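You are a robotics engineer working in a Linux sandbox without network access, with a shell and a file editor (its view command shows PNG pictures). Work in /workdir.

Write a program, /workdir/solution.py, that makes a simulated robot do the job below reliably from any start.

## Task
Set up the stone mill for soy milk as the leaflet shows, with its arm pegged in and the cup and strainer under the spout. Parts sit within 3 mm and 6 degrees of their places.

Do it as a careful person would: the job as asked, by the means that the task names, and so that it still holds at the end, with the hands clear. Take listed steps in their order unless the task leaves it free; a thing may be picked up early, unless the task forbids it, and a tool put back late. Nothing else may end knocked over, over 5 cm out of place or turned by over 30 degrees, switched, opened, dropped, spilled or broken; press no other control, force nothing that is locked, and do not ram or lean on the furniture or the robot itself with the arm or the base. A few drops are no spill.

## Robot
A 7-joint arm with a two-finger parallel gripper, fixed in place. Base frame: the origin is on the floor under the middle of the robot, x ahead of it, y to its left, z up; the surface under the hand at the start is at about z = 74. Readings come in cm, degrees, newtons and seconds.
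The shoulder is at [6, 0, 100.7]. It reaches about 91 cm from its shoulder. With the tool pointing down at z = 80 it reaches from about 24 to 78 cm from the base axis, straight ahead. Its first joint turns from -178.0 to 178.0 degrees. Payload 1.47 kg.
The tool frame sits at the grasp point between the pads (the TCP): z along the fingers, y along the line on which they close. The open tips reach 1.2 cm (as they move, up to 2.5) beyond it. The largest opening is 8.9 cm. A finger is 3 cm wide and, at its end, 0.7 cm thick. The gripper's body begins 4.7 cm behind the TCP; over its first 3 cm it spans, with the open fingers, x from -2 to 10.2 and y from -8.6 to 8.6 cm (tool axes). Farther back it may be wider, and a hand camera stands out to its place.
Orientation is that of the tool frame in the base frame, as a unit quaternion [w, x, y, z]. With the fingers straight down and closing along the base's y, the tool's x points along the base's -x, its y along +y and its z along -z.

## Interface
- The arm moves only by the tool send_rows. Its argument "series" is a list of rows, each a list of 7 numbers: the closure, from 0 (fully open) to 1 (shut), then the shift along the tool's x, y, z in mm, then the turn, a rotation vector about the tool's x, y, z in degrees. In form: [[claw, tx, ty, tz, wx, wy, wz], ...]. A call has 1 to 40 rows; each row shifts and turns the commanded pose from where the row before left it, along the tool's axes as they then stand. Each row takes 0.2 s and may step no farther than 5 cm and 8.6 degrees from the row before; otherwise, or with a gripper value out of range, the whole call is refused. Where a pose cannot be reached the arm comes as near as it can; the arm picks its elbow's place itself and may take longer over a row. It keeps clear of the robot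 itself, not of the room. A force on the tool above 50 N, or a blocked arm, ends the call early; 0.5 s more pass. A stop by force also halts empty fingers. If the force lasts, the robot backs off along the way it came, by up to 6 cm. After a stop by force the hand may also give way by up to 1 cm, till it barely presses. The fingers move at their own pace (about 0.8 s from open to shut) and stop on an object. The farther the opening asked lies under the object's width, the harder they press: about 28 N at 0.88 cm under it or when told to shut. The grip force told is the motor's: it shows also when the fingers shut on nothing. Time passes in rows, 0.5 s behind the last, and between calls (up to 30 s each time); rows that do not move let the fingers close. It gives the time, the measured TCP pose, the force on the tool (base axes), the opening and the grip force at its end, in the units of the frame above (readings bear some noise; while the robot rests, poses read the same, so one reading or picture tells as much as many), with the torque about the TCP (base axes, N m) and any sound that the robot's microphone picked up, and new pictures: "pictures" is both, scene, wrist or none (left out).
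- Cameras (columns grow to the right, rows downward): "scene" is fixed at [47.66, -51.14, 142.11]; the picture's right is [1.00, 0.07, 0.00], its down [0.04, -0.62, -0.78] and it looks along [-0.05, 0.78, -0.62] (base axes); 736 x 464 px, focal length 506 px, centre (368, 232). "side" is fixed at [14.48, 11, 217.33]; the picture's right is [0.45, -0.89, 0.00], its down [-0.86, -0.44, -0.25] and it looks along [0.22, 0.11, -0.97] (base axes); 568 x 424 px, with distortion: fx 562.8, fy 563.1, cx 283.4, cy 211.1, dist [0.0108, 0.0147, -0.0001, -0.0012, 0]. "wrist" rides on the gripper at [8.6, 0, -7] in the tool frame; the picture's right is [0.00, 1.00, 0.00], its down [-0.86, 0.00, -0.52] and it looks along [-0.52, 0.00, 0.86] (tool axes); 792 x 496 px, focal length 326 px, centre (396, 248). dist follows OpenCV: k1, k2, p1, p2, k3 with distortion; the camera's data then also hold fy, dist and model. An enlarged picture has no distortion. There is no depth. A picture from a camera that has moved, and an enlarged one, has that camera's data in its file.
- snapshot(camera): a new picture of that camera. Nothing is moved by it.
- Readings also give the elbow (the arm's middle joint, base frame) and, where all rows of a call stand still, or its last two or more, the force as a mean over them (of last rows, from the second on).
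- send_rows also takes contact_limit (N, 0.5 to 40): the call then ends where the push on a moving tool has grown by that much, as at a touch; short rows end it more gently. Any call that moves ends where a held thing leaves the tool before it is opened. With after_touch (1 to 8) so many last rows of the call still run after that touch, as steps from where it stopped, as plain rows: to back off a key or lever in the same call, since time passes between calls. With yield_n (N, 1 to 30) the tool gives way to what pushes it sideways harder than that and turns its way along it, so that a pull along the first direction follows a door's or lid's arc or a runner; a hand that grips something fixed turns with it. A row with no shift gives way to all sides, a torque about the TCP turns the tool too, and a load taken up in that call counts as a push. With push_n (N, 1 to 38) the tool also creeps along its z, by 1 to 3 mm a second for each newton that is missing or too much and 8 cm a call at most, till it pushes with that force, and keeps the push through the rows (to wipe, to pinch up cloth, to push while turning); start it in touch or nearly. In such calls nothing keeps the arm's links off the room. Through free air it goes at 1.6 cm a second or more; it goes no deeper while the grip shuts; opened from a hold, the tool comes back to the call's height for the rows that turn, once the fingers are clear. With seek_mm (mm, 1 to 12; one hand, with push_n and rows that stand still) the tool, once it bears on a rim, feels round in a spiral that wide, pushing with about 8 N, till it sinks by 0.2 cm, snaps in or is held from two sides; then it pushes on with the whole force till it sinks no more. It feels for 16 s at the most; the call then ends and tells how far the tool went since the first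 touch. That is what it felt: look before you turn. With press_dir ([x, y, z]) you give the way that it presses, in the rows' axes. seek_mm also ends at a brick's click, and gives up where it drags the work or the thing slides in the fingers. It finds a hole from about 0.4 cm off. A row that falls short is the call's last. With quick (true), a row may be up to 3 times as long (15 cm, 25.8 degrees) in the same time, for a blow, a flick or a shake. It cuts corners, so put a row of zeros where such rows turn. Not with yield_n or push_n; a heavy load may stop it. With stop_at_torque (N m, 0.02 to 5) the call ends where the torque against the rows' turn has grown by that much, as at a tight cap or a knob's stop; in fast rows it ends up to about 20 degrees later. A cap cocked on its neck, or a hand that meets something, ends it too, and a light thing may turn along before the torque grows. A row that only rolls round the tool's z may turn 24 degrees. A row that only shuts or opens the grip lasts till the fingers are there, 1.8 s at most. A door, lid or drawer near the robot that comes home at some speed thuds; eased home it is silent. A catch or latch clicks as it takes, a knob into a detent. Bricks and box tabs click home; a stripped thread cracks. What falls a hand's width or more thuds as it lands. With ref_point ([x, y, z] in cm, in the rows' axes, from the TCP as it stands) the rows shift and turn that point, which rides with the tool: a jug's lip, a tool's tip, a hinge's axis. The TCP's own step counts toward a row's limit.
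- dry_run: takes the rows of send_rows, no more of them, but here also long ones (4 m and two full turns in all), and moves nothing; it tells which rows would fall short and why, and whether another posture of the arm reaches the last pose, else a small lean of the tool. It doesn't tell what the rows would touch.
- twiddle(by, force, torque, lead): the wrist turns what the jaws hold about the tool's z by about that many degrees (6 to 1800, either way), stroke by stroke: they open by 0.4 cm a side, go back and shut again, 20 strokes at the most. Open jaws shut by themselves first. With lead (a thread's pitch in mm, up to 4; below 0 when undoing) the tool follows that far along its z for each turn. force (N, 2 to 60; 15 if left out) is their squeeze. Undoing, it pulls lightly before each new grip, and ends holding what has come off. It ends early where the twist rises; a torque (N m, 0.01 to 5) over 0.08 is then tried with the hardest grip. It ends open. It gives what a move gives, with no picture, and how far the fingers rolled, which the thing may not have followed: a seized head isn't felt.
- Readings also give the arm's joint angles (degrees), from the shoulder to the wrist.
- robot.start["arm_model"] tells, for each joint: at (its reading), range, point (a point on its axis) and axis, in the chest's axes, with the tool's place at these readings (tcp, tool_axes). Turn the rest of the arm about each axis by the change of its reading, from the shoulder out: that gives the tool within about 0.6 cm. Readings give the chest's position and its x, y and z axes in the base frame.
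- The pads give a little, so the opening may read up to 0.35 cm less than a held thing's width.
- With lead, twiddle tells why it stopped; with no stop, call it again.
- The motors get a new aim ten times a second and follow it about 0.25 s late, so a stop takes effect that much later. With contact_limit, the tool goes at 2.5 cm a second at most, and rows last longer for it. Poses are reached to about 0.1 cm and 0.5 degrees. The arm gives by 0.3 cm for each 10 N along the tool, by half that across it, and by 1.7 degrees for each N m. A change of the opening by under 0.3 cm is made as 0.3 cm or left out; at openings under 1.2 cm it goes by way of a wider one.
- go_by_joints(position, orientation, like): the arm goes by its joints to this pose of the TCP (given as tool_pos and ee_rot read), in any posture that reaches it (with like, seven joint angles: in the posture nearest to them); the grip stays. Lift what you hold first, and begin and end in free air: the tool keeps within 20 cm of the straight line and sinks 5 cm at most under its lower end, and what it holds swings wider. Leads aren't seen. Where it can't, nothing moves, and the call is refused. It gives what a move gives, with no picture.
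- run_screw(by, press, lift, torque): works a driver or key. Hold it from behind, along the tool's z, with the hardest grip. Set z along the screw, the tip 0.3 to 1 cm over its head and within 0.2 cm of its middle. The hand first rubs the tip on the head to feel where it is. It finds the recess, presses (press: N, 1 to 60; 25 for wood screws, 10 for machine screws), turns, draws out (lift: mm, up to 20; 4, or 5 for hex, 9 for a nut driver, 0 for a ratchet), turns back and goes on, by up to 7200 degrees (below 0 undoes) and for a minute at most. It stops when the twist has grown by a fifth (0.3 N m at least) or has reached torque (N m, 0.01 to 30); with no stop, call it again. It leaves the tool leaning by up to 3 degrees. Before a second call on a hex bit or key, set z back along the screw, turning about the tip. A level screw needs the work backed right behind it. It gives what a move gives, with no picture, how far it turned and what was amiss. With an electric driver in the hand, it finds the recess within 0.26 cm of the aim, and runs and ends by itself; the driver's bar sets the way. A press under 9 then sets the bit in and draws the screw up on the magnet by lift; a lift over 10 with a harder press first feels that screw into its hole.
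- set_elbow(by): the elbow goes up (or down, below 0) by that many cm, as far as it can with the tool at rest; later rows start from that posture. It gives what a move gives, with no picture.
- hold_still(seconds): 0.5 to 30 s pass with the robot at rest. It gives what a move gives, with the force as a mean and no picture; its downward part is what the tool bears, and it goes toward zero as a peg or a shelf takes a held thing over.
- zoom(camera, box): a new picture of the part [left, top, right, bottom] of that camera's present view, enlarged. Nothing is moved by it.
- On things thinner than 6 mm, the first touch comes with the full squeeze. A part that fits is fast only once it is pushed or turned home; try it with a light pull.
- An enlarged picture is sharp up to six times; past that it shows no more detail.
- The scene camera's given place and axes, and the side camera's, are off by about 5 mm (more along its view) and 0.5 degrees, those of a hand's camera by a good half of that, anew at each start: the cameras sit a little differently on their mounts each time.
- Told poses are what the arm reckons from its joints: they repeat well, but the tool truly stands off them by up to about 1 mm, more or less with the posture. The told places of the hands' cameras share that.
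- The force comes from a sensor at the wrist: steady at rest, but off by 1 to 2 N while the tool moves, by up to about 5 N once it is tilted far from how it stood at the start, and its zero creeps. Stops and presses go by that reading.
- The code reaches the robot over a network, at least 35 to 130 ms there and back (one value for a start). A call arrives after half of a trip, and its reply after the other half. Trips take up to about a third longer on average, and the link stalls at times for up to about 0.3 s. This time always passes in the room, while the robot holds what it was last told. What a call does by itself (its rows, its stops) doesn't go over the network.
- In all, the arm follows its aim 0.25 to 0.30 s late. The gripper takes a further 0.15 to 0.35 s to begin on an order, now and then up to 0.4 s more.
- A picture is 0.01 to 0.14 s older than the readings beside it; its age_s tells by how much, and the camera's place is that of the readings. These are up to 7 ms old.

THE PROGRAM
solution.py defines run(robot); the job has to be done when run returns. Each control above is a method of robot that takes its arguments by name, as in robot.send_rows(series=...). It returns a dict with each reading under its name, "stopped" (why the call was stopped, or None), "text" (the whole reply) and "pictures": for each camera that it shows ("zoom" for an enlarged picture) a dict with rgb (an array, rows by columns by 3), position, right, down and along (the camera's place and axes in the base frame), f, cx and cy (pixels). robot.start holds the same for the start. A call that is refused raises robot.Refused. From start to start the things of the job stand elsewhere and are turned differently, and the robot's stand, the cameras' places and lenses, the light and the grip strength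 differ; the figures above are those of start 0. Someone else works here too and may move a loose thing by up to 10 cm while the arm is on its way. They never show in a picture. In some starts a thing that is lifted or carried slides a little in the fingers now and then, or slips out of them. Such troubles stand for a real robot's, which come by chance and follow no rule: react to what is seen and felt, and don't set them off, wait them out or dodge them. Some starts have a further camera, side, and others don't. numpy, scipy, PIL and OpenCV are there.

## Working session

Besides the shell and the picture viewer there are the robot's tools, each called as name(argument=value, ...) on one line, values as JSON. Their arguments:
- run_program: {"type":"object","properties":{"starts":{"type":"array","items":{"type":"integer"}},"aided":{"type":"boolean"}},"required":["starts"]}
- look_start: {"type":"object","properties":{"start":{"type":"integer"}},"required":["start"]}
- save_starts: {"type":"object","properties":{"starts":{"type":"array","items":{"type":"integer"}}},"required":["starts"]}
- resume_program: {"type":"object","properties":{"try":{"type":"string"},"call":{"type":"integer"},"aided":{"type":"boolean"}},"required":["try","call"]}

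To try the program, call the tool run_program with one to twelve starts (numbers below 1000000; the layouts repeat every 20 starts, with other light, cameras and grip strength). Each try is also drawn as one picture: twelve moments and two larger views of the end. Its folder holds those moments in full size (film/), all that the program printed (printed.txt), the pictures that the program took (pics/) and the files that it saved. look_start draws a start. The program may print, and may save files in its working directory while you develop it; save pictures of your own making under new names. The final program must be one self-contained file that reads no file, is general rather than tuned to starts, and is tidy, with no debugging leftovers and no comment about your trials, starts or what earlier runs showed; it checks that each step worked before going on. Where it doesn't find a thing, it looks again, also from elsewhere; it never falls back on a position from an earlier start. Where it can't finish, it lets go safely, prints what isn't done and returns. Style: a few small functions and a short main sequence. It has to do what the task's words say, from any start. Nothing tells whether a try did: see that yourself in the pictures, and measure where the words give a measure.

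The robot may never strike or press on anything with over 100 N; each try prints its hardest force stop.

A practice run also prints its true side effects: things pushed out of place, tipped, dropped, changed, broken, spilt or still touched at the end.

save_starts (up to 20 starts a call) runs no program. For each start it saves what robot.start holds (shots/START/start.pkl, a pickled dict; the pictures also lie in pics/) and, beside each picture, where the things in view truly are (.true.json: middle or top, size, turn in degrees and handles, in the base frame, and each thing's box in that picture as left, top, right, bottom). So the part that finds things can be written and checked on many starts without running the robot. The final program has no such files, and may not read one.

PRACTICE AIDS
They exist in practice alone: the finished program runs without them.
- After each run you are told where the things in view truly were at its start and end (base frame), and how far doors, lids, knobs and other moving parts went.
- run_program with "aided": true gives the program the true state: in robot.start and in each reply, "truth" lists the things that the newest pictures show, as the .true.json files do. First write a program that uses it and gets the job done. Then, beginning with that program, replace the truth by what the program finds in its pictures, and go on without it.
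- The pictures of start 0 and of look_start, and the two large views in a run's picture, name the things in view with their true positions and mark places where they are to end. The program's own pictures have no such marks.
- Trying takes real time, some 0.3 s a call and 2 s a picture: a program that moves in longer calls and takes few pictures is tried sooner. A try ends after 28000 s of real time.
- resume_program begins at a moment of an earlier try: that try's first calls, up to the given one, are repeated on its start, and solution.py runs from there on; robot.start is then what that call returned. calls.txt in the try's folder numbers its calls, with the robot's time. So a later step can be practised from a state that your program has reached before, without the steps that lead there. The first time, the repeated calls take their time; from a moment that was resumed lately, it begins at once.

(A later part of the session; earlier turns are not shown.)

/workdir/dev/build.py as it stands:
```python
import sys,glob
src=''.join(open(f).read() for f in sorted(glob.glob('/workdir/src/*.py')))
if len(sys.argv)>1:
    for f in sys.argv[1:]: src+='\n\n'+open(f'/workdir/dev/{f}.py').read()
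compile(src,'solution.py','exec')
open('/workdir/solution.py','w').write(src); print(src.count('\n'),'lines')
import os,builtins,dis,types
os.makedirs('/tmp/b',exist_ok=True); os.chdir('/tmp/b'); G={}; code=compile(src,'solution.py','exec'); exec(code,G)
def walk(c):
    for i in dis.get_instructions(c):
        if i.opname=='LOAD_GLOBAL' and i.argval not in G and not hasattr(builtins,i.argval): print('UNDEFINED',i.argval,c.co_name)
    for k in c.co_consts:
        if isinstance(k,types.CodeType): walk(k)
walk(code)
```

```bash
cd /workdir && cat src/i_work.py; cat dev/trace.py
```

```text
# ---------------------------------------------------------------- handling parts

def nosing(inside, lift=0.0, pitch=0.0):
    """The mill's arm in the frame of its seat, with its tip so far inside the socket, raised, and nose up."""
    return shift(SEATS["arm"].depth - inside, 0, lift) @ turn(Y, pitch)


def site_at(rig, name, T, seated=False, ignoring=()):
    """The site of a part at a pose, or at its seat."""
    if name in ROUND and abs(T[2, 2]) < 0.999:
        T = T @ turn(Z, heading_of(T[2, :3]))
    approach = [T @ nosing(0, -0.2, 10) @ inverse(T)] if seated and name == "arm" else []
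    return Site(T @ SYMMETRIES[name], SHAPES[name], rig.table, rig.others(name, *ignoring), SEATS[name].fall * seated, approach)


def plan(rig, name, *sites):
    return plan_grasp(name, sites, rig.arm, rig.posture(), rig.noise)


def take_hold(rig, name, grasp, lying):
    """Shuts the fingers on the part that lies at this pose, after a last look at it."""
    body, others = Body(SHAPES[name], lying), rig.others(name)
    rig.grip(grasp.width + 2 * grasp.gap)
    travel(rig, shift(z=4) @ lying @ grasp.tool)
    view = rig.picture(body.centre, body.shape.radius + 1.5)
    seen = fit(body, [view], others, (0.3, 0.2, 0.1, 0.05), (0.05, 0.05, 0.05, 0.005, 0.005, 0.005))
    if not borne_out(seen, [view], others) or np.linalg.norm(seen.centre - body.centre) > 0.35:
        raise Trouble("it has moved")
    tool = seen.pose @ grasp.tool
    for height, pace in (1.5, 0.5), (0.5, 0.2), (0, 0.1):
        if not rig.glide(shift(z=height) @ tool, pace, contact_limit=4) and rig.tool()[2, 3] > tool[2, 3] + 0.2:
            raise Trouble("the fingers met something")
    rig.grip(0)
    if not -0.55 < rig.reading["grip_width"] - grasp.width < 0.4:
        rig.grip(grasp.width + 2 * grasp.gap)
        raise Trouble("the grip is not as wide as it should be")
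    rig.held, rig.held_name, rig.grasp, rig.taken_from = Body(body.shape, inverse(grasp.tool)), name, grasp, seen.pose
    del rig.things[name]


def let_go(rig):
    rig.unload()
    rig.grip(rig.grasp.width + 2 * rig.grasp.gap)
    rig.glide(shift(z=3) @ rig.tool(), 0.6)


def slid_pose(body, view, others):
    """The best-supported of the poses to which a part may have slid or swung between the pads, after its support."""
    held = inverse(view.tool) @ body.pose
    slid = [fit(Body(body.shape, view.tool @ shift(x, 0, z) @ turn(Y, degrees) @ held), [view], others, (0.35, 0.2))
            for x, z, degrees in product((-1.4, -0.7, 0, 0.7, 1.4), (-0.7, 0, 0.7, 1.4), range(-30, 31, 15))]
    return best_fit(sorted(slid, key=lambda rival: -edge_support(rival, [view], others, 0.1))[:6], [view], others)


def measure_held(rig):
    """Measures how the part sits in the fingers."""
    view = rig.picture(apply(rig.tool(), rig.held.centre), rig.held.shape.radius + 1.5)
    first, others = view.hand.pop(), rig.others()
    if not in_sight(first, view, others):
        return
    body = fit(first, [view], others, (0.3, 0.2, 0.15, 0.1, 0.07, 0.05, 0.03), NEAR)
    if edge_support(body, [view], others, power=0) < 0.7:
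        strength, rival = slid_pose(first, view, others)
        if strength > support(body, [view], others) + 0.04 + 0.08 * np.linalg.norm(rival.centre - body.centre):
            body = fit(rival, [view], others, (0.05, 0.03), NEAR)
    if not borne_out(body, [view], others):
        raise Trouble("it has slipped")
    rig.held = Body(body.shape, inverse(view.tool) @ body.pose)


def lower_in(rig, goal, depth, slack):
    """Lowers the tool to the goal, feeling round for the hole if the part meets its rim; says whether it got in."""
    for short in 0.5, 0.2:
        rig.glide(shift(z=depth + short) @ goal, 0.1, contact_limit=5)
    rig.glide(shift(z=-slack) @ goal, 0.1, contact_limit=4)
    if rig.tool()[2, 3] > goal[2, 3] + 0.25:
        rig.send([np.zeros(6)] * 3, push_n=8, seek_mm=3, press_dir=rig.down())
    return rig.tool()[2, 3] < goal[2, 3] + 0.3


def probe_in(rig, goal, depth, slack):
    """Feels for the hole with light touches, at the goal and round it; says whether the part got in."""
    for aim in [goal] + [pose(offset) @ goal for offset in circle(0.15, 0, 1)[::3, :3]]:
        for short in 0.35, 0.25:
            rig.glide(shift(z=depth + short) @ aim, 0.1)
        rig.glide(shift(z=depth / 3) @ aim, 0.04, contact_limit=2.5)
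        if rig.tool()[2, 3] < aim[2, 3] + 0.6 * depth:
            rig.glide(shift(z=-slack) @ aim, 0.06, contact_limit=4)
            return True
    return False


def slide_in(rig, seat, tool_at):
    """Noses the arm into its socket, lowers it onto the floor, levels it and slides it home; says whether it got in."""
    def tip():
        """How far inside the socket, and how high, the tip is."""
        x, _, z = apply(inverse(seat) @ rig.tool(), rig.held.pose[:3, 3])
        return SEATS["arm"].depth - x, z

    rig.glide(tool_at(nosing(-0.3, 0.3, 10)), 0.1, contact_limit=5)
    rig.glide(tool_at(nosing(0.3, 0.3, 10)), 0.04, contact_limit=2.5)
    rig.glide(tool_at(nosing(tip()[0], -0.2, 10)), 0.04, contact_limit=2.5)
    floor = tip()[1] - 0.04
    for inside, lift, pitch in (0.5, floor, 5), (0.9, floor, 0), (2.3, floor / 2, 0), (SEATS["arm"].depth + 0.15, 0, 0):
        rig.glide(tool_at(nosing(inside, lift, pitch)), 0.07, contact_limit=5)
        if tip()[0] < inside - 0.35:
            rig.glide(pose((tip()[0] + 1) * seat[:3, 0]) @ rig.tool(), 0.2)
            return False
    return True


def square_up(rig):
    """With the mill's arm or its handle in the fingers, turns the stone till the arm points as the leaflet shows."""
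    degrees = -swivel_of(rig)
    rig.glide(swivel(rig, degrees) @ rig.tool(), 0.1, contact_limit=10)
    note_swivel(rig, degrees)


def line_up(rig, name, site, tool_at, near):
    """Measures the held part and its seat, and brings the part to the near pose before the seat."""
    measure_held(rig)
    if not refit_bearer(rig, name, [rig.picture(site.poses[0][:3, 3], 9 if SEATS[name].on == "basin" else 6)]):
        raise Trouble("its seat has moved")
    if site.relief.hand_rise(tool_at(np.eye(4))[None], rig.grasp.width, np.inf, (0.05, 0.2))[0] > site.fall + 0.3:
        raise Trouble("as it now sits in the fingers, the hand has no room")
    rig.glide(tool_at(near), 0.3, contact_limit=5)
    if not rig.is_at(tool_at(near), 0.8):
        raise Trouble("the way to its seat is blocked")
    measure_held(rig)


def insert(rig, name, site, goal):
    """Brings the held part to its seat, turned as at the goal, lines it up by sight and feels it in."""
    def tool_at(offset):
        return seat_of(rig, name) @ offset @ spin @ rig.held.back

    spin, depth = inverse(seat_of(rig, name)) @ goal, SEATS[name].depth
    far, near = (nosing(-gap, 0.3 + gap / 2, 10) if name == "arm" else shift(z=depth + gap) for gap in (1.5, 0.8))
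    travel(rig, tool_at(far))
    for _ in range(3):
        line_up(rig, name, site, tool_at, near)
        if name == "arm":
            got_in = slide_in(rig, seat_of(rig, name), tool_at)
        else:
            # A firm push on the handle would tip the stone, and one on the spout would turn it in the fingers.
            feel_in = probe_in if name in ("handle", "spout") else lower_in
            fall = min(site.rise(tool_at(np.eye(4))[None], rig.grasp)[0], site.fall)
            got_in = feel_in(rig, tool_at(shift(z=fall)), depth - fall, 0 if fall else 0.25)
        if got_in:
            if name in ("arm", "handle"):
                square_up(rig)
            return let_go(rig)
        rig.glide(tool_at(far), 0.3)
    raise Trouble("it does not go in")


def parking_poses(rig, name):
    """Poses on free, flat spots at an easy reach, in which the part rests as it is best taken from."""
    shape, relief = SHAPES[name], Relief(rig.table, rig.others(name))
    spots = apply(rig.table, np.mgrid[-48:49:3, -31:20:3, :1].reshape(3, -1).T)
    spots[:, 2] = relief.top(spots, 0.45)
    rims = spots[:, None] + circle(shape.radius + 1, 0, 1)[:, :3]
    flat = (abs(relief.top(rims, 0.45) - spots[:, 2:]).max(1) < 0.1) & (spots[:, 2] < TABLE + 1.5)
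    crowding = sum(np.minimum(relief.top(spots, margin) - spots[:, 2], 6) for margin in (4, 7.5, 11))
    costs = crowding + abs(np.linalg.norm((spots - rig.arm.shoulder)[:, :2], axis=1) - 48) / 4 + 3 * rig.noise(len(spots))
    costs[~flat | (np.linalg.norm(spots - rig.things[name].centre, axis=1) < 7)] = np.inf
    for _ in range(3):
        spot = spots[costs.argmin()]
        costs[np.linalg.norm(spots - spot, axis=1) < 10] = np.inf
        inward = turn(Z, heading_of(rig.arm.shoulder - spot))
        lying = [inward @ turn(Z, side) @ turn(Y, 90) for side in (0, 70)]
        for turned in lying if name in PINS else [inward, turn(Z, 90) @ inward] + lying[1:] * (name != "arm"):
            turned = turned @ pose(-shape.centre)
            yield pose(spot + (0.1 - apply(turned, shape.creases[:, :3])[:, 2].min()) * Z) @ turned


def set_down(rig, T):
    """Lowers the held part to this pose, or till it touches, and lets go."""
    travel(rig, shift(z=2) @ T @ rig.held.back)
    with suppress(Trouble):
        measure_held(rig)
    if rig.held:
        rig.glide(shift(z=1.6) @ T @ rig.held.back, 0.3, contact_limit=5)
        rig.glide(shift(z=-0.4) @ T @ rig.held.back, 0.1, contact_limit=3)
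        let_go(rig)


def park(rig, name, lying, seat=None):
    """Moves a part to a free spot, from which it can go on to its seat if that is given; says whether it could."""
    options = []
    for T in parking_poses(rig, name):
        site = site_at(rig, name, T)
        cost, grasp, poses = plan(rig, name, lying, site)
        if grasp:
            options.append((cost + (plan(rig, name, site, seat)[0] if seat else 0), grasp, poses))
            if options[-1][0] < 9:
                break
    if options:
        _, grasp, (start, goal) = min(options, key=lambda option: option[0])
        take_hold(rig, name, grasp, start)
        set_down(rig, goal)
    return bool(options)


def drag(rig, name):
    """Presses the shut fingers on the part and draws it to where it has more room; says whether there was a way."""
    body, relief = rig.things[name], Relief(rig.table, rig.others(name))
    skin = body.skin()[:, :3]
    top = skin[(skin[:, 2] - 0.2 * np.linalg.norm((skin - body.centre)[:, :2], axis=1)).argmax()]
    leans = 0, 25, 45, 65
    tools = np.vstack([pose(top) @ SPINS @ shift(-0.3) @ turn(Y, 180 + lean) @ shift(1.5, 0, -tip_reach(0)) for lean in leans])
    ways = np.tile(SPINS[:, :3, 0], (len(leans), 1))
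    costs = stance_costs(rig.arm, rig.posture(), relief, tools)[1] + 2 * rig.noise(len(tools))
    costs += 0.5 * np.maximum(np.linalg.norm((top + 4 * ways - rig.arm.shoulder)[:, :2], axis=1) - 62, 0)
    for length in 0.5, 2, 4:
        costs += 3 * np.clip(relief.top(skin + length * ways[:, None], 0.45) - skin[:, 2].min(), 0, 2).mean(1)
        drawn = np.array([pose((length - 0.5) * way) for way in ways]) @ tools
        costs[relief.hand_rise(drawn, 0, 0.1) > 0.1] = np.inf
    if np.isfinite(costs.min()):
        tool, way = tools[costs.argmin()], ways[costs.argmin()]
        rig.grip(0)
        travel(rig, shift(z=1.5) @ tool)
        rig.glide(shift(z=0.3) @ tool, 0.2, contact_limit=4)
        rig.follow([pose(max(length, 0) * way) @ tool for length in np.arange(-1.6, 4.1, 0.2)], push_n=4, press_dir=rig.down())
        rig.glide(shift(z=2) @ rig.tool(), 0.2)
    return np.isfinite(costs.min())


def make_room(rig, name):
    """Drags a part that the fingers can't get at into the open, or parks the loose part that is in their way."""
    body = rig.things[name]
    loose = [other for other in list(SEATS)[list(SEATS).index(name) + 1:] if other in rig.things]
    alone, crowded = (plan(rig, name, site_at(rig, name, body.pose, ignoring=gone))[1] for gone in (loose, ()))
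    if (crowded or not alone) and drag(rig, name):
        return
    gaps = {other: rig.things[other].distance(body.skin()[:, :3], 30).min() for other in loose}
    for other in sorted((other for other in loose if gaps[other] < 12), key=gaps.get)[:2]:
        if inspect(rig, other) and park(rig, other, site_at(rig, other, rig.things[other].pose)):
            return
    raise Trouble("the fingers can't get at it")


def adjust(rig, name):
    """Takes the arm or its handle where it sits, and moves it to where it belongs."""
    _, grasp, poses = plan(rig, name, site_at(rig, name, rig.things[name].pose))
    if not grasp:
        raise Trouble("the fingers can't get at it")
    take_hold(rig, name, grasp, poses[0])
    if name == "arm" and "peg" not in rig.mounted:
        seat = seat_of(rig, name)
        rig.glide(pose(seat[:3, 0] * (seat[:3, 0] @ (seat - poses[0])[:3, 3] - 0.1)) @ rig.tool(), 0.07, contact_limit=8)
    square_up(rig)
    let_go(rig)


def advance(rig, name):
    """Takes the part to its seat, or else to where it is more easily taken from."""
    if np.less(misfit(rig, name), {"arm": (2.6, 15), "handle": (0.28, 5)}.get(name, 0)).all():
        return adjust(rig, name)
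    lying, seat = site_at(rig, name, rig.things[name].pose), site_at(rig, name, seat_of(rig, name), True)
    cost, grasp, poses = plan(rig, name, lying, seat)
    if cost > 6 + 2 * rig.luck and plan(rig, name, lying)[1] and park(rig, name, lying, seat):
        return
    if not grasp:
        return make_room(rig, name)
    take_hold(rig, name, grasp, poses[0])
    insert(rig, name, seat, poses[1])


def recover(rig, name):
    """After a trouble: puts back what is held, finds that part again, and looks at all that may have been moved."""
    if rig.held:
        set_down(rig, rig.taken_from)
    if rig.dropped:
        search(rig, rig.dropped)
        rig.dropped = None
    survey_mill(rig)
    for mat, names in HOMES.items():
        if name in names and rig.luck > 0.3:
            survey_parts(rig, set(names) - rig.mounted, rig.things[mat].centre)


def mount(rig, name):
    """Looks for the part, and lists it as mounted if it is in its seat; else moves it on."""
    if name not in rig.things or not inspect(rig, name):
        search(rig, name)
    if is_seated(rig, name):
        rig.mounted.add(name)
    else:
        advance(rig, name)


def missing(rig):
    return [name for name in SEATS if name not in rig.mounted]


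def assemble(rig):
    """Works on the first part that is missing, till none is."""
    goes, troubled = Counter(), False
    while missing(rig):
        name = missing(rig)[0]
        rig.luck = 0.12 * goes[name]
        goes[name] += 1
        if goes[name] > 18:
            raise Trouble(f"the {name} could not be put in place")
        try:
            (recover if troubled or rig.dropped else mount)(rig, name)
            troubled = False
        except (Trouble, rig.robot.Refused):
            troubled = True


def survey(rig):
    """Finds the room and the parts, with other views if it fails."""
    for attempt in range(3):
        rig.luck = attempt
        with suppress(Trouble, rig.robot.Refused):
            survey_room(rig)
            for mat in "mat", "rack":
                survey_parts(rig, HOMES[mat], rig.things[mat].centre)
            return
    raise Trouble("the mill is not found")


def stand_clear(rig):
    """Puts back what is still held and raises the hand."""
    with suppress(Trouble, rig.robot.Refused):
        if rig.held:
            set_down(rig, rig.taken_from)
    with suppress(Trouble, rig.robot.Refused):
        lift_clear(rig, relief_of(rig))


def run(robot):
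    rig = Rig(robot)
    try:
        survey(rig)
        for _ in range(3):
            assemble(rig)
            survey_mill(rig)
            if not missing(rig):
                break
    except (Trouble, robot.Refused) as trouble:
        print(f"Stopped: {trouble}.")
    stand_clear(rig)
    print(f"Not seen in place: {', '.join(missing(rig))}." if missing(rig) else "The mill is set up.")
# ---- dev tracing (not part of the final program)
import time as _t, pickle as _p, traceback as _tb
_log=open('log.txt','w'); _t0=_t.time(); _R=[None]; _n=[0]; _depth=[0]; _last=[None]
def L(*a):
    print(f'{_t.time()-_t0:5.0f} c{_n[0]}'+' '*_depth[0],*a,file=_log,flush=True)
def _f(v,d=2): return '['+' '.join(f'{x:.{d}f}' for x in np.ravel(v))+']'
def _st(T): s=as_step(T); return _f(s[:3]*10,1)+'mm'+_f(np.degrees(s[3:]),1)
_SH={'stone mill basin':'basin','brass pivot':'pivot','top millstone':'stone','mill arm':'arm','locking peg':'peg','mill handle':'handle','bean hopper':'hopper','soy milk cup':'cup','pulp strainer':'strainer','bamboo spout':'spout'}
_truth={}
class _Robot:
    def __init__(s,r): s.r=r; s.start=r.start; s.Refused=r.Refused; _truth.update({_SH.get(t['name'],t['name']):t for t in r.start.get('truth') or ()})
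    def __getattr__(s,k):
        def call(**kw):
            _n[0]+=1
            try: out=getattr(s.r,k)(**kw)
            except s.r.Refused as e: _n[0]-=1; L('REFUSED',k,str(e)[:200]); raise
            for t in out.get('truth') or ():
                n=_SH.get(t['name'],t['name']); o=_truth.get(n); _truth[n]=t
                if o and n in SHAPES and n!=_R[0].held_name and (np.linalg.norm(np.subtract(o['centre'],t['centre']))>.35 or abs(o['tilt']-t['tilt'])>4): L('TRUTH MOVED',n,o['centre'],o['tilt'],'->',t['centre'],t['tilt'])
            if out.get('stopped') or 'seek_mm' in kw or any(w in out.get('text','') for w in('sound','heard','click','thud')): L('!',k,*[a for a in kw if a not in('series','like','position','orientation','press_dir')],'|',*[l[:75]+' |' for l in out['text'].split('\n') if not any(l.startswith(x) for x in('clock','tool_pos','ee_rot','joint','elbow','chest','wrist_t','grip_'))])
            return out
        return call
_View=View.__init__
def _vi(s,picture,*a,**k):
    _View(s,picture,*a,**k); s.rgb=picture['rgb']; s.pic=picture; s.call=_n[0]
View.__init__=_vi
def _save(tag,views,body,others):
    for k,v in enumerate(views):
        im=(255*(v.rgb/255.)**.7).astype(np.uint8).copy()
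        for p in v.project(v.visible_edges(body,others)[:,:3]): cv2.circle(im,(int(p[0]*16),int(p[1]*16)),20,(255,0,255),-1,cv2.LINE_AA,4)
        cv2.imwrite(f'o{v.call:03d}_{tag}.jpg',im[...,::-1])
def _name(b): return [k for k,v in SHAPES.items() if v is b.shape][0]
def _wrap(name,after=None,show=lambda a:[x for x in a if isinstance(x,str)]):
    f=globals()[name]
    def g(*a,**k):
        L(name,*show(a)); _depth[0]+=1
        try: r=f(*a,**k)
        finally: _depth[0]-=1
        if after: after(r,*a)
        return r
    globals()[name]=g
_bo=borne_out
def borne_out(body,views,others):
    r=_bo(body,views,others); n=_name(body); t=_truth.get(n)
    L('seen',n,r,f'col {presence(body,views,others):.2f} edge {edge_support(body,views,others,power=0):.2f}',_f(body.centre),f'tilt {angle(body.pose[:3,2],Z):.1f} yaw {heading_of(body.pose[:3,0]):.1f}',(f"| truth{_f(t['centre'],1)} {t['tilt']} {t['yaw']}" if t else ''))
    _save(n,views,body,others)
    _p.dump(dict(name=n,pose=body.pose,views=[(dict(v.pic,rgb=cv2.imencode('.png',v.rgb)[1]),v.hand[0].shape.width) for v in views],mounting=_R[0].mounting,white=_R[0].white,others=[(_name(b),b.pose) for b in others]),open(f'v{_n[0]:03d}_{n}.pkl','wb'))
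    return r
_hs=hand_shape
def hand_shape(w): s=_hs(w); s.width=w; return s
_find=find
def find(name,*a):
    r=_find(name,*a); L('find',name,f'{r[0]:.2f}',_f(r[1].centre,1) if r[1] else None); return r
_pl=plan
def plan(rig,name,*sites):
    r=_pl(rig,name,*sites); L('plan',name,len(sites),f'{r[0]:.2f}',*((f'g {r[1].cost:.2f} w {r[1].width} gap {r[1].gap} tilt {angle((r[2][0]@r[1].tool)[:3,2],-Z):.0f} beta {angle(r[1].tool[:3,2],-Z):.0f} at',_f(r[1].tool[:3,3])) if r[1] else ())); return r
Trouble.__init__=lambda s,m:L('TROUBLE',m)
_gl=Rig.glide
def _glide(s,target,pace=1.5,**o):
    r=_gl(s,target,pace,**o)
    if pace<.55 or not r: L('glide',r,'miss',_f((s.tool()-target)[:3,3]*10,1),_f(np.degrees(as_step(s.tool()@inverse(target))[3:]),1),'F',_f(s.reading['wrist_force'],1))
    return r
Rig.glide=_glide
_gr=Rig.grip
def _grip(s,w): _gr(s,w); L('grip',round(w,2),'->',s.reading['grip_width'],s.reading['grip_force'],'F',_f(s.reading['wrist_force'],1))
Rig.grip=_grip
_mh=measure_held
def measure_held(rig):
    a=rig.held; _mh(rig); d=rig.held.pose@a.back; L('held moved',_f((rig.held.centre-a.centre)*10,1),_f(np.degrees(as_step(d)[3:]),1),'w',rig.reading['grip_width'])
_ms=refit_bearer
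def refit_bearer(rig,name,v):
    a=seat_of(rig,name); r=_ms(rig,name,v); L('seat moved',_st(inverse(a)@seat_of(rig,name))); return r
_sw=Rig.swing
def _swing(s,q):
    a=s.posture()
    try: _sw(s,q)
    except s.robot.Refused: L('  from',_f(np.degrees(a),0),'to',_f(np.degrees(q),0)); raise
    if abs(s.posture()-q).max()>.2: L('swing off: from',_f(np.degrees(a),0),'asked',_f(np.degrees(q),0),'got',_f(np.degrees(s.posture()),0))
Rig.swing=_swing
_is=is_seated
def is_seated(rig,name):
    r=_is(rig,name); g=misfit(rig,name)
    if g[0]<3: L('seated',name,r,_f(g),f'swivel {swivel_of(rig):.2f}' if name in('arm','handle') else '',_f(apply(inverse(seat_of(rig,name)),rig.things[name].centre)-SHAPES[name].centre))
    return r
_mo=mount
_seen=set()
def mount(rig,name):
    if name in _seen: return _mo(rig,name)
    _seen.add(name); _p.dump(dict(call=_n[0],mounted=rig.mounted,claw=rig.claw,bias=rig.bias,mounting=rig.mounting,white=rig.white,table=rig.table,things={k:b.pose for k,b in rig.things.items()},lens={k:v for k,v in rig.robot.start['pictures']['wrist'].items()},start={k:rig.robot.start[k] for k in('arm_model','chest position','chest axes')}),open(f'state_{name}.pkl','wb'))
    L('=====',name); return _mo(rig,name)
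for _k in('take_hold','adjust','square_up','insert','park','set_down','make_room','drag','slide_in','probe_in','search','survey_parts','survey_mill','recover'): _wrap(_k)
_wrap('survey_room',lambda r,rig:L('mounting',_st(rig.mounting),'basin',_f(rig.things['basin'].pose[:3,3])))
_Ri=Rig.__init__
def _ri(s,r): _Ri(s,r); _R[0]=s
Rig.__init__=_ri
_run=run
def run(robot):
    try: _run(_Robot(robot))
    except Exception: L(_tb.format_exc()); print(_tb.format_exc()[-600:])
    import resource; L('end',_R[0].reading['clock'],'cpu',round(_t.process_time()),'MB',resource.getrusage(0).ru_maxrss//1000)

def _resume(robot,path,names,dropped=0):
    st=_p.load(open(path,'rb')); robot=_Robot(robot); robot.start=dict(robot.start,**st['start'],pictures={'wrist':st['lens']}); _n[0]=st['call']
    rig=Rig(robot); rig.reading=robot.hold_still(seconds=.5)
    for k in('claw','bias','mounting','white','table','mounted'): setattr(rig,k,st[k])
    rig.things={k:Body(SHAPES[k],T) for k,T in st['things'].items()}
    if dropped:
        n=names[0]; _n[0]=dropped; rig.claw=1.; rig.held_name=rig.dropped=n; del rig.things[n]
        rig.held=Body(SHAPES[n],inverse(rig.tool())@pose(rig.tool()[:3,3]-SHAPES[n].centre-2*Z)); rig.unload()
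    try:
        global missing
        _m=missing; missing=lambda rig:[n for n in _m(rig) if n in names or list(SEATS).index(n)<list(SEATS).index(names[0])]
        assemble(rig)
        if names[-1]=='spout': survey_mill(rig); L(rig.mounted)
        stand_clear(rig)
    except Exception: L(_tb.format_exc()); print(_tb.format_exc()[-600:])
```

```bash
cd /workdir && cp -r src /tmp/src_v4 && python3 dev/build.py trace && df -h /workdir | tail -1 && du -sh runs && free -m
```

```text
1904 lines
/dev/vda        252G  5.7G   76G   8% /
4.2G	runs
               total        used        free      shared  buff/cache   available
Mem:            3984         413        3493          13         318        3571
Swap:              0           0           0
```

run_program(starts=[102,104,105,111,112,113,114,116,119], aided=true)

```text
start 102: the program ran to its end; ended at 1034 s after 550 calls; force stops 0; side effects: mill arm is still touched; picture: runs/018_start102/film.png
truly, at the start (base frame, cm): stone mill basin middle [44.7, 32.1, 79.9], turned 63.0 degrees; brass pivot middle [28.1, 63.5, 74.6], turned 50.0 degrees; top millstone middle [30.3, 49.9, 77.5], turned -141.0 degrees; mill arm middle [17.7, 47.2, 75.7], turned -103.0 degrees; locking peg middle [19.1, 63.0, 76.2], turned -8.0 degrees; mill handle middle [31.8, 61.8, 75.4], turned 130.0 degrees; bean hopper middle [59.2, 18.0, 77.4], turned 84.0 degrees; soy milk cup middle [75.1, 10.4, 77.6], turned -83.0 degrees; pulp strainer middle [61.6, 1.5, 76.7], turned 59.0 degrees; bamboo spout middle [55.7, 9.4, 76.2], turned -6.0 degrees; green draining board middle [24.4, 51.6, 75.2], turned -51.0 degrees
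truly, at the end (base frame, cm): stone mill basin middle [44.7, 32.1, 79.9], turned 63.0 degrees; brass pivot middle [42.6, 28.3, 85.6], turned -178.0 degrees; top millstone middle [48.5, 24.1, 100.9], turned -20.0 degrees; mill arm middle [49.3, 23.7, 107.7], turned -28.0 degrees; locking peg middle [47.6, 24.5, 104.7], turned -115.0 degrees; mill handle middle [2.3, 59.9, 75.1], turned -176.0 degrees; bean hopper middle [57.3, 20.3, 76.3], turned 52.0 degrees; soy milk cup middle [75.1, 10.4, 77.6], turned -83.0 degrees; pulp strainer middle [61.6, 1.5, 76.7], turned 59.0 degrees; bamboo spout middle [55.7, 9.4, 76.2], turned -6.0 degrees
Stopped: the arm could not be put in place.
Not seen in place: arm, handle, hopper, cup, strainer, spout.

start 104: the program ran to its end; ended at 1156 s after 583 calls; force stops 0; side effects: mill arm is still touched; picture: runs/018_start104/film.png
truly, at the start (base frame, cm): stone mill basin middle [54.6, 4.5, 79.9], turned -101.0 degrees; brass pivot middle [40.8, 47.7, 76.4], turned -24.0 degrees; top millstone middle [53.1, 30.7, 77.5], turned -96.0 degrees; mill arm middle [39.6, 38.9, 76.3], turned -107.0 degrees; locking peg middle [35.1, 31.0, 75.6], turned -169.0 degrees; mill handle middle [43.5, 27.6, 78.6], turned 119.0 degrees; bean hopper middle [50.5, -19.7, 77.4], turned -49.0 degrees; soy milk cup middle [52.7, -32.0, 77.6], turned -40.0 degrees; pulp strainer middle [38.5, -34.3, 76.7], turned -159.0 degrees; bamboo spout middle [35.3, -19.0, 76.2], turned 52.0 degrees; green draining board middle [44.3, -25.5, 74.5], turned -85.0 degrees
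truly, at the end (base frame, cm): stone mill basin middle [54.6, 4.5, 79.9], turned -101.0 degrees; brass pivot middle [55.5, 8.7, 85.6], turned -70.0 degrees; top millstone middle [46.3, 10.7, 87.2], turned -24.0 degrees; mill arm middle [46.2, 10.8, 94.4], turned -7.0 degrees; locking peg middle [48.9, 10.4, 90.3], turned 115.0 degrees; mill handle middle [46.8, 7.9, 75.1], turned -14.0 degrees; bean hopper middle [50.5, -19.7, 77.4], turned -49.0 degrees; soy milk cup middle [52.7, -32.0, 77.6], turned -40.0 degrees; pulp strainer middle [38.5, -34.3, 76.7], turned -159.0 degrees; bamboo spout middle [35.3, -19.0, 76.2], turned 52.0 degrees; green draining board middle [42.0, 36.9, 75.2], turned -77.0 degrees; stone mill leaflet middle [82.6, 9.3, 87.3], turned -90.0 degrees; green draining board middle [44.3, -25.5, 74.5], turned -85.0 degrees
Stopped: the arm could not be put in place.
Not seen in place: arm, handle, hopper, cup, strainer, spout.

start 105: the program ran to its end; ended at 2907 s after 1440 calls; force stops 0; side effects: none; picture: runs/018_start105/film.png
truly, at the start (base frame, cm): stone mill basin middle [52.2, -7.3, 79.9], turned 3.0 degrees; brass pivot middle [44.4, 18.0, 76.4], turned -50.0 degrees; top millstone middle [54.3, 13.5, 77.3], turned -24.0 degrees; mill arm middle [46.6, 29.2, 76.1], turned -134.0 degrees; locking peg middle [35.2, 30.9, 74.6], turned -25.0 degrees; mill handle middle [43.1, 13.4, 78.6], turned 139.0 degrees; bean hopper middle [55.3, -35.5, 76.3], turned -103.0 degrees; soy milk cup middle [51.4, -49.7, 77.6], turned 103.0 degrees; pulp strainer middle [33.5, -44.4, 76.3], turned 113.0 degrees; bamboo spout middle [37.2, -31.8, 76.2], turned 127.0 degrees; green draining board middle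 [44.6, 21.6, 75.2], turned -101.0 degrees; stone mill leaflet middle [81.0, -4.4, 87.3], turned -98.0 degrees
truly, at the end (base frame, cm): stone mill basin middle [52.2, -7.3, 79.9], turned 3.0 degrees; brass pivot middle [47.8, -7.4, 85.6], turned -27.0 degrees; top millstone middle [51.1, -19.3, 76.5], turned -77.0 degrees; mill arm middle [52.5, -25.9, 75.9], turned -78.0 degrees; locking peg middle [51.9, -23.0, 77.7], turned -108.0 degrees; mill handle middle [67.7, -22.3, 75.1], turned 176.0 degrees; bean hopper middle [55.7, -39.8, 76.3], turned -5.0 degrees; soy milk cup middle [50.7, -52.3, 77.6], turned 94.0 degrees; pulp strainer middle [32.7, -44.9, 76.3], turned 105.0 degrees; bamboo spout middle [38.0, -33.4, 76.2], turned 121.0 degrees; green draining board middle [44.5, 21.6, 75.2], turned -101.0 degrees
Stopped: the stone could not be put in place.
Not seen in place: stone, arm, peg, handle, hopper, cup, strainer, spout.

start 111: the program ran to its end; ended at 2336 s after 1063 calls; force stops 0; side effects: none; picture: runs/018_start111/film.png
truly, at the start (base frame, cm): stone mill basin middle [40.9, 35.2, 79.9], turned -115.0 degrees; brass pivot middle [12.1, 57.1, 76.4], turned 58.0 degrees; top millstone middle [28.8, 50.8, 77.5], turned 146.0 degrees; mill arm middle [20.7, 60.3, 76.1], turned 5.0 degrees; locking peg middle [5.6, 54.6, 75.6], turned 123.0 degrees; mill handle middle [19.6, 40.2, 78.6], turned -129.0 degrees; bean hopper middle [57.0, 19.4, 77.4], turned -106.0 degrees; soy milk cup middle [64.5, 5.3, 77.6], turned -47.0 degrees; pulp strainer middle [58.6, -1.0, 76.7], turned 83.0 degrees; bamboo spout middle [51.2, 12.5, 76.2], turned -48.0 degrees; green draining board middle [58.8, 11.2, 74.5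], turned -48.0 degrees
truly, at the end (base frame, cm): stone mill basin middle [40.9, 35.2, 79.9], turned -115.0 degrees; brass pivot middle [42.8, 39.2, 85.6], turned 10.0 degrees; top millstone middle [42.8, 39.2, 88.3], turned 155.0 degrees; mill arm middle [36.7, 41.9, 87.7], turned 157.0 degrees; locking peg middle [39.3, 40.8, 89.5], turned 80.0 degrees; mill handle middle [33.5, 43.2, 90.6], turned -147.0 degrees; bean hopper middle [57.0, 19.4, 77.4], turned -106.0 degrees; soy milk cup middle [64.5, 5.3, 77.6], turned -47.0 degrees; pulp strainer middle [58.6, -1.0, 76.7], turned 83.0 degrees; bamboo spout middle [51.2, 12.5, 76.2], turned -48.0 degrees; green draining board middle [18.6, 52.8, 75.2], turned -53.0 degrees
Stopped: the arm could not be put in place.
Not seen in place: arm, peg, handle, hopper, cup, strainer, spout.

start 112: the program ran to its end; ended at 2274 s after 1183 calls; force stops 0; side effects: mill runner on the floor; mill peg on the floor; picture: runs/018_start112/film.png
truly, at the start (base frame, cm): stone mill basin middle [34.7, 35.9, 79.9], turned -79.0 degrees; brass pivot middle [7.3, 50.2, 76.4], turned -72.0 degrees; top millstone middle [17.9, 55.8, 77.5], turned -132.0 degrees; mill arm middle [-6.3, 63.5, 74.7], turned 77.0 degrees; locking peg middle [5.9, 54.9, 75.6], turned 164.0 degrees; mill handle middle [19.9, 42.1, 75.1], turned 56.0 degrees; bean hopper middle [52.6, 19.9, 77.4], turned -46.0 degrees; soy milk cup middle [65.9, 18.9, 77.2], turned 18.0 degrees; pulp strainer middle [60.1, 6.8, 76.7], turned -14.0 degrees; bamboo spout middle [50.9, 7.5, 76.2], turned -133.0 degrees; green draining board middle [11.8, 56.5, 75.2], turned -42.0 degrees
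truly, at the end (base frame, cm): stone mill basin middle [34.7, 35.9, 79.9], turned -79.0 degrees; brass pivot middle [34.0, 40.1, 85.6], turned -109.0 degrees; top millstone middle [-44.6, 32.1, 2.9], turned -180.0 degrees; mill arm middle [-51.1, 32.0, 4.4], turned -178.0 degrees; locking peg middle [-48.4, 32.1, 2.3], turned -74.0 degrees; mill handle middle [11.6, 58.6, 76.1], turned 23.0 degrees; bean hopper middle [52.6, 19.9, 77.4], turned -46.0 degrees; soy milk cup middle [65.9, 18.9, 77.2], turned 18.0 degrees; pulp strainer middle [60.1, 6.8, 76.7], turned -14.0 degrees; bamboo spout middle [50.9, 7.5, 76.2], turned -133.0 degrees; green draining board middle [11.8, 56.5, 75.2], turned -42.0 degrees
Stopped: the stone could not be put in place.
Not seen in place: stone, arm, peg, handle, hopper, cup, strainer, spout.

start 113: the program ran to its end; ended at 5187 s after 1495 calls; force stops 0; side effects: none; picture: runs/018_start113/film.png
truly, at the start (base frame, cm): stone mill basin middle [44.5, 44.5, 79.9], turned 25.0 degrees; brass pivot middle [9.8, 54.6, 76.4], turned 34.0 degrees; top millstone middle [24.9, 56.1, 77.5], turned -142.0 degrees; mill arm middle [12.1, 66.3, 75.7], turned -71.0 degrees; locking peg middle [20.5, 69.9, 75.6], turned 82.0 degrees; mill handle middle [15.8, 58.1, 78.6], turned 41.0 degrees; bean hopper middle [66.3, 23.3, 77.4], turned 180.0 degrees; soy milk cup middle [76.6, 16.4, 77.2], turned -82.0 degrees; pulp strainer middle [58.9, 6.5, 76.7], turned 70.0 degrees; bamboo spout middle [57.3, 26.8, 76.2], turned -139.0 degrees
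truly, at the end (base frame, cm): stone mill basin middle [44.5, 44.5, 79.9], turned 25.0 degrees; brass pivot middle [40.6, 42.7, 85.6], turned -5.0 degrees; top millstone middle [40.7, 42.7, 88.3], turned -63.0 degrees; mill arm middle [43.6, 36.7, 87.7], turned -66.0 degrees; locking peg middle [42.4, 39.4, 89.5], turned 179.0 degrees; mill handle middle [44.9, 33.5, 90.6], turned -9.0 degrees; bean hopper middle [40.7, 42.6, 91.7], turned -139.0 degrees; soy milk cup middle [53.0, 48.5, 78.2], turned -130.0 degrees; pulp strainer middle [53.0, 48.6, 80.3], turned 35.0 degrees; bamboo spout middle [49.1, 46.6, 84.3], turned 25.0 degrees; green draining board middle [62.1, 15.8, 74.5], turned -48.0 degrees; stone mill leaflet middle [72.5, 58.0, 87.3], turned -44.0 degrees
The mill is set up.

start 114: the program ran to its end; ended at 1339 s after 746 calls; force stops 0; side effects: none; picture: runs/018_start114/film.png
truly, at the start (base frame, cm): stone mill basin middle [49.5, 3.4, 79.9], turned 20.0 degrees; brass pivot middle [32.2, 40.4, 76.4], turned 126.0 degrees; top millstone middle [48.9, 26.4, 77.5], turned 13.0 degrees; mill arm middle [31.8, 33.9, 75.7], turned 33.0 degrees; locking peg middle [37.8, 46.1, 75.6], turned -131.0 degrees; mill handle middle [27.1, 26.5, 75.1], turned 84.0 degrees; bean hopper middle [45.2, -18.3, 77.4], turned -173.0 degrees; soy milk cup middle [45.9, -28.3, 77.6], turned -111.0 degrees; pulp strainer middle [32.1, -35.4, 76.7], turned -116.0 degrees; bamboo spout middle [34.5, -17.8, 76.2], turned 28.0 degrees; green draining board middle [41.0, 36.0, 75.2], turned -94.0 degrees
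truly, at the end (base frame, cm): stone mill basin middle [49.5, 3.4, 79.9], turned 20.0 degrees; brass pivot middle [45.4, 2.0, 85.6], turned 66.0 degrees; top millstone middle [45.4, 2.1, 88.3], turned -71.0 degrees; mill arm middle [47.7, -4.2, 87.7], turned -69.0 degrees; locking peg middle [46.6, -1.6, 89.5], turned -175.0 degrees; mill handle middle [48.9, -7.4, 90.6], turned 5.0 degrees; bean hopper middle [45.4, 2.0, 91.7], turned -146.0 degrees; soy milk cup middle [58.4, 6.7, 78.2], turned -35.0 degrees; pulp strainer middle [58.3, 6.7, 80.3], turned -67.0 degrees; bamboo spout middle [54.3, 5.1, 84.3], turned 20.0 degrees; green draining board middle [41.0, 36.0, 75.2], turned -94.0 degrees; stone mill leaflet middle [76.9, 11.6, 87.3], turned -92.0 degrees
The mill is set up.

start 116: the program ran to its end; ended at 2372 s after 1052 calls; force stops 1, the hardest at 50 N; side effects: none; picture: runs/018_start116/film.png
truly, at the start (base frame, cm): stone mill basin middle [52.9, 37.8, 79.9], turned -54.0 degrees; brass pivot middle [28.7, 45.9, 76.4], turned -178.0 degrees; top millstone middle [36.4, 53.6, 77.5], turned 28.0 degrees; mill arm middle [19.1, 47.3, 75.7], turned 138.0 degrees; locking peg middle [17.8, 58.3, 75.6], turned 79.0 degrees; mill handle middle [27.3, 61.4, 78.6], turned -80.0 degrees; bean hopper middle [69.3, 21.1, 77.4], turned -3.0 degrees; soy milk cup middle [77.8, 12.2, 77.6], turned -31.0 degrees; pulp strainer middle [70.1, 2.2, 76.7], turned -48.0 degrees; bamboo spout middle [60.1, 9.1, 76.2], turned -100.0 degrees; green draining board middle [25.6, 52.9, 75.2], turned -37.0 degrees
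truly, at the end (base frame, cm): stone mill basin middle [52.9, 37.8, 79.9], turned -54.0 degrees; brass pivot middle [50.4, 41.4, 85.6], turned 156.0 degrees; top millstone middle [50.4, 41.3, 88.3], turned -143.0 degrees; mill arm middle [42.0, 35.9, 78.8], turned -56.0 degrees; locking peg middle [45.6, 36.2, 84.9], turned 152.0 degrees; mill handle middle [31.1, 51.3, 76.1], turned -134.0 degrees; bean hopper middle [69.3, 21.1, 77.4], turned -3.0 degrees; soy milk cup middle [77.8, 12.2, 77.6], turned -31.0 degrees; pulp strainer middle [70.1, 2.2, 76.7], turned -48.0 degrees; bamboo spout middle [60.1, 9.1, 76.2], turned -100.0 degrees; green draining board middle [25.6, 52.9, 75.2], turned -37.0 degrees
Stopped: the arm could not be put in place.
Not seen in place: arm, peg, handle, hopper, cup, strainer, spout.

start 119: the program ran to its end; ended at 1622 s after 774 calls; force stops 0; side effects: none; picture: runs/018_start119/film.png
truly, at the start (base frame, cm): stone mill basin middle [44.8, 39.8, 79.9], turned -165.0 degrees; brass pivot middle [14.7, 66.4, 76.4], turned 95.0 degrees; top millstone middle [21.2, 50.9, 77.5], turned -139.0 degrees; mill arm middle [11.7, 46.2, 75.7], turned 174.0 degrees; locking peg middle [20.5, 63.8, 74.6], turned -141.0 degrees; mill handle middle [27.6, 46.5, 77.6], turned -160.0 degrees; bean hopper middle [59.5, 16.5, 77.4], turned -59.0 degrees; soy milk cup middle [61.1, -1.7, 77.6], turned 89.0 degrees; pulp strainer middle [53.8, 4.0, 76.7], turned 43.0 degrees; bamboo spout middle [50.1, 16.0, 76.2], turned -103.0 degrees; green draining board middle [15.2, 52.4, 75.2], turned -49.0 degrees
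truly, at the end (base frame, cm): stone mill basin middle [44.8, 39.8, 79.9], turned -165.0 degrees; brass pivot middle [49.0, 40.9, 85.6], turned 45.0 degrees; top millstone middle [35.4, 53.9, 76.5], turned -71.0 degrees; mill arm middle [47.1, 47.8, 85.6], turned 103.0 degrees; locking peg middle [58.5, 49.1, 74.6], turned -163.0 degrees; mill handle middle [27.6, 46.5, 77.6], turned -160.0 degrees; bean hopper middle [59.5, 16.5, 77.4], turned -59.0 degrees; soy milk cup middle [61.1, -1.7, 77.6], turned 89.0 degrees; pulp strainer middle [53.8, 4.0, 76.7], turned 43.0 degrees; bamboo spout middle [50.1, 16.0, 76.2], turned -103.0 degrees; green draining board middle [15.2, 52.3, 75.2], turned -49.0 degrees; stone mill leaflet middle [61.7, 61.9, 87.3], turned -46.0 degrees
Stopped: the stone could not be put in place.
Not seen in place: stone, arm, peg, handle, hopper, cup, strainer, spout.
```

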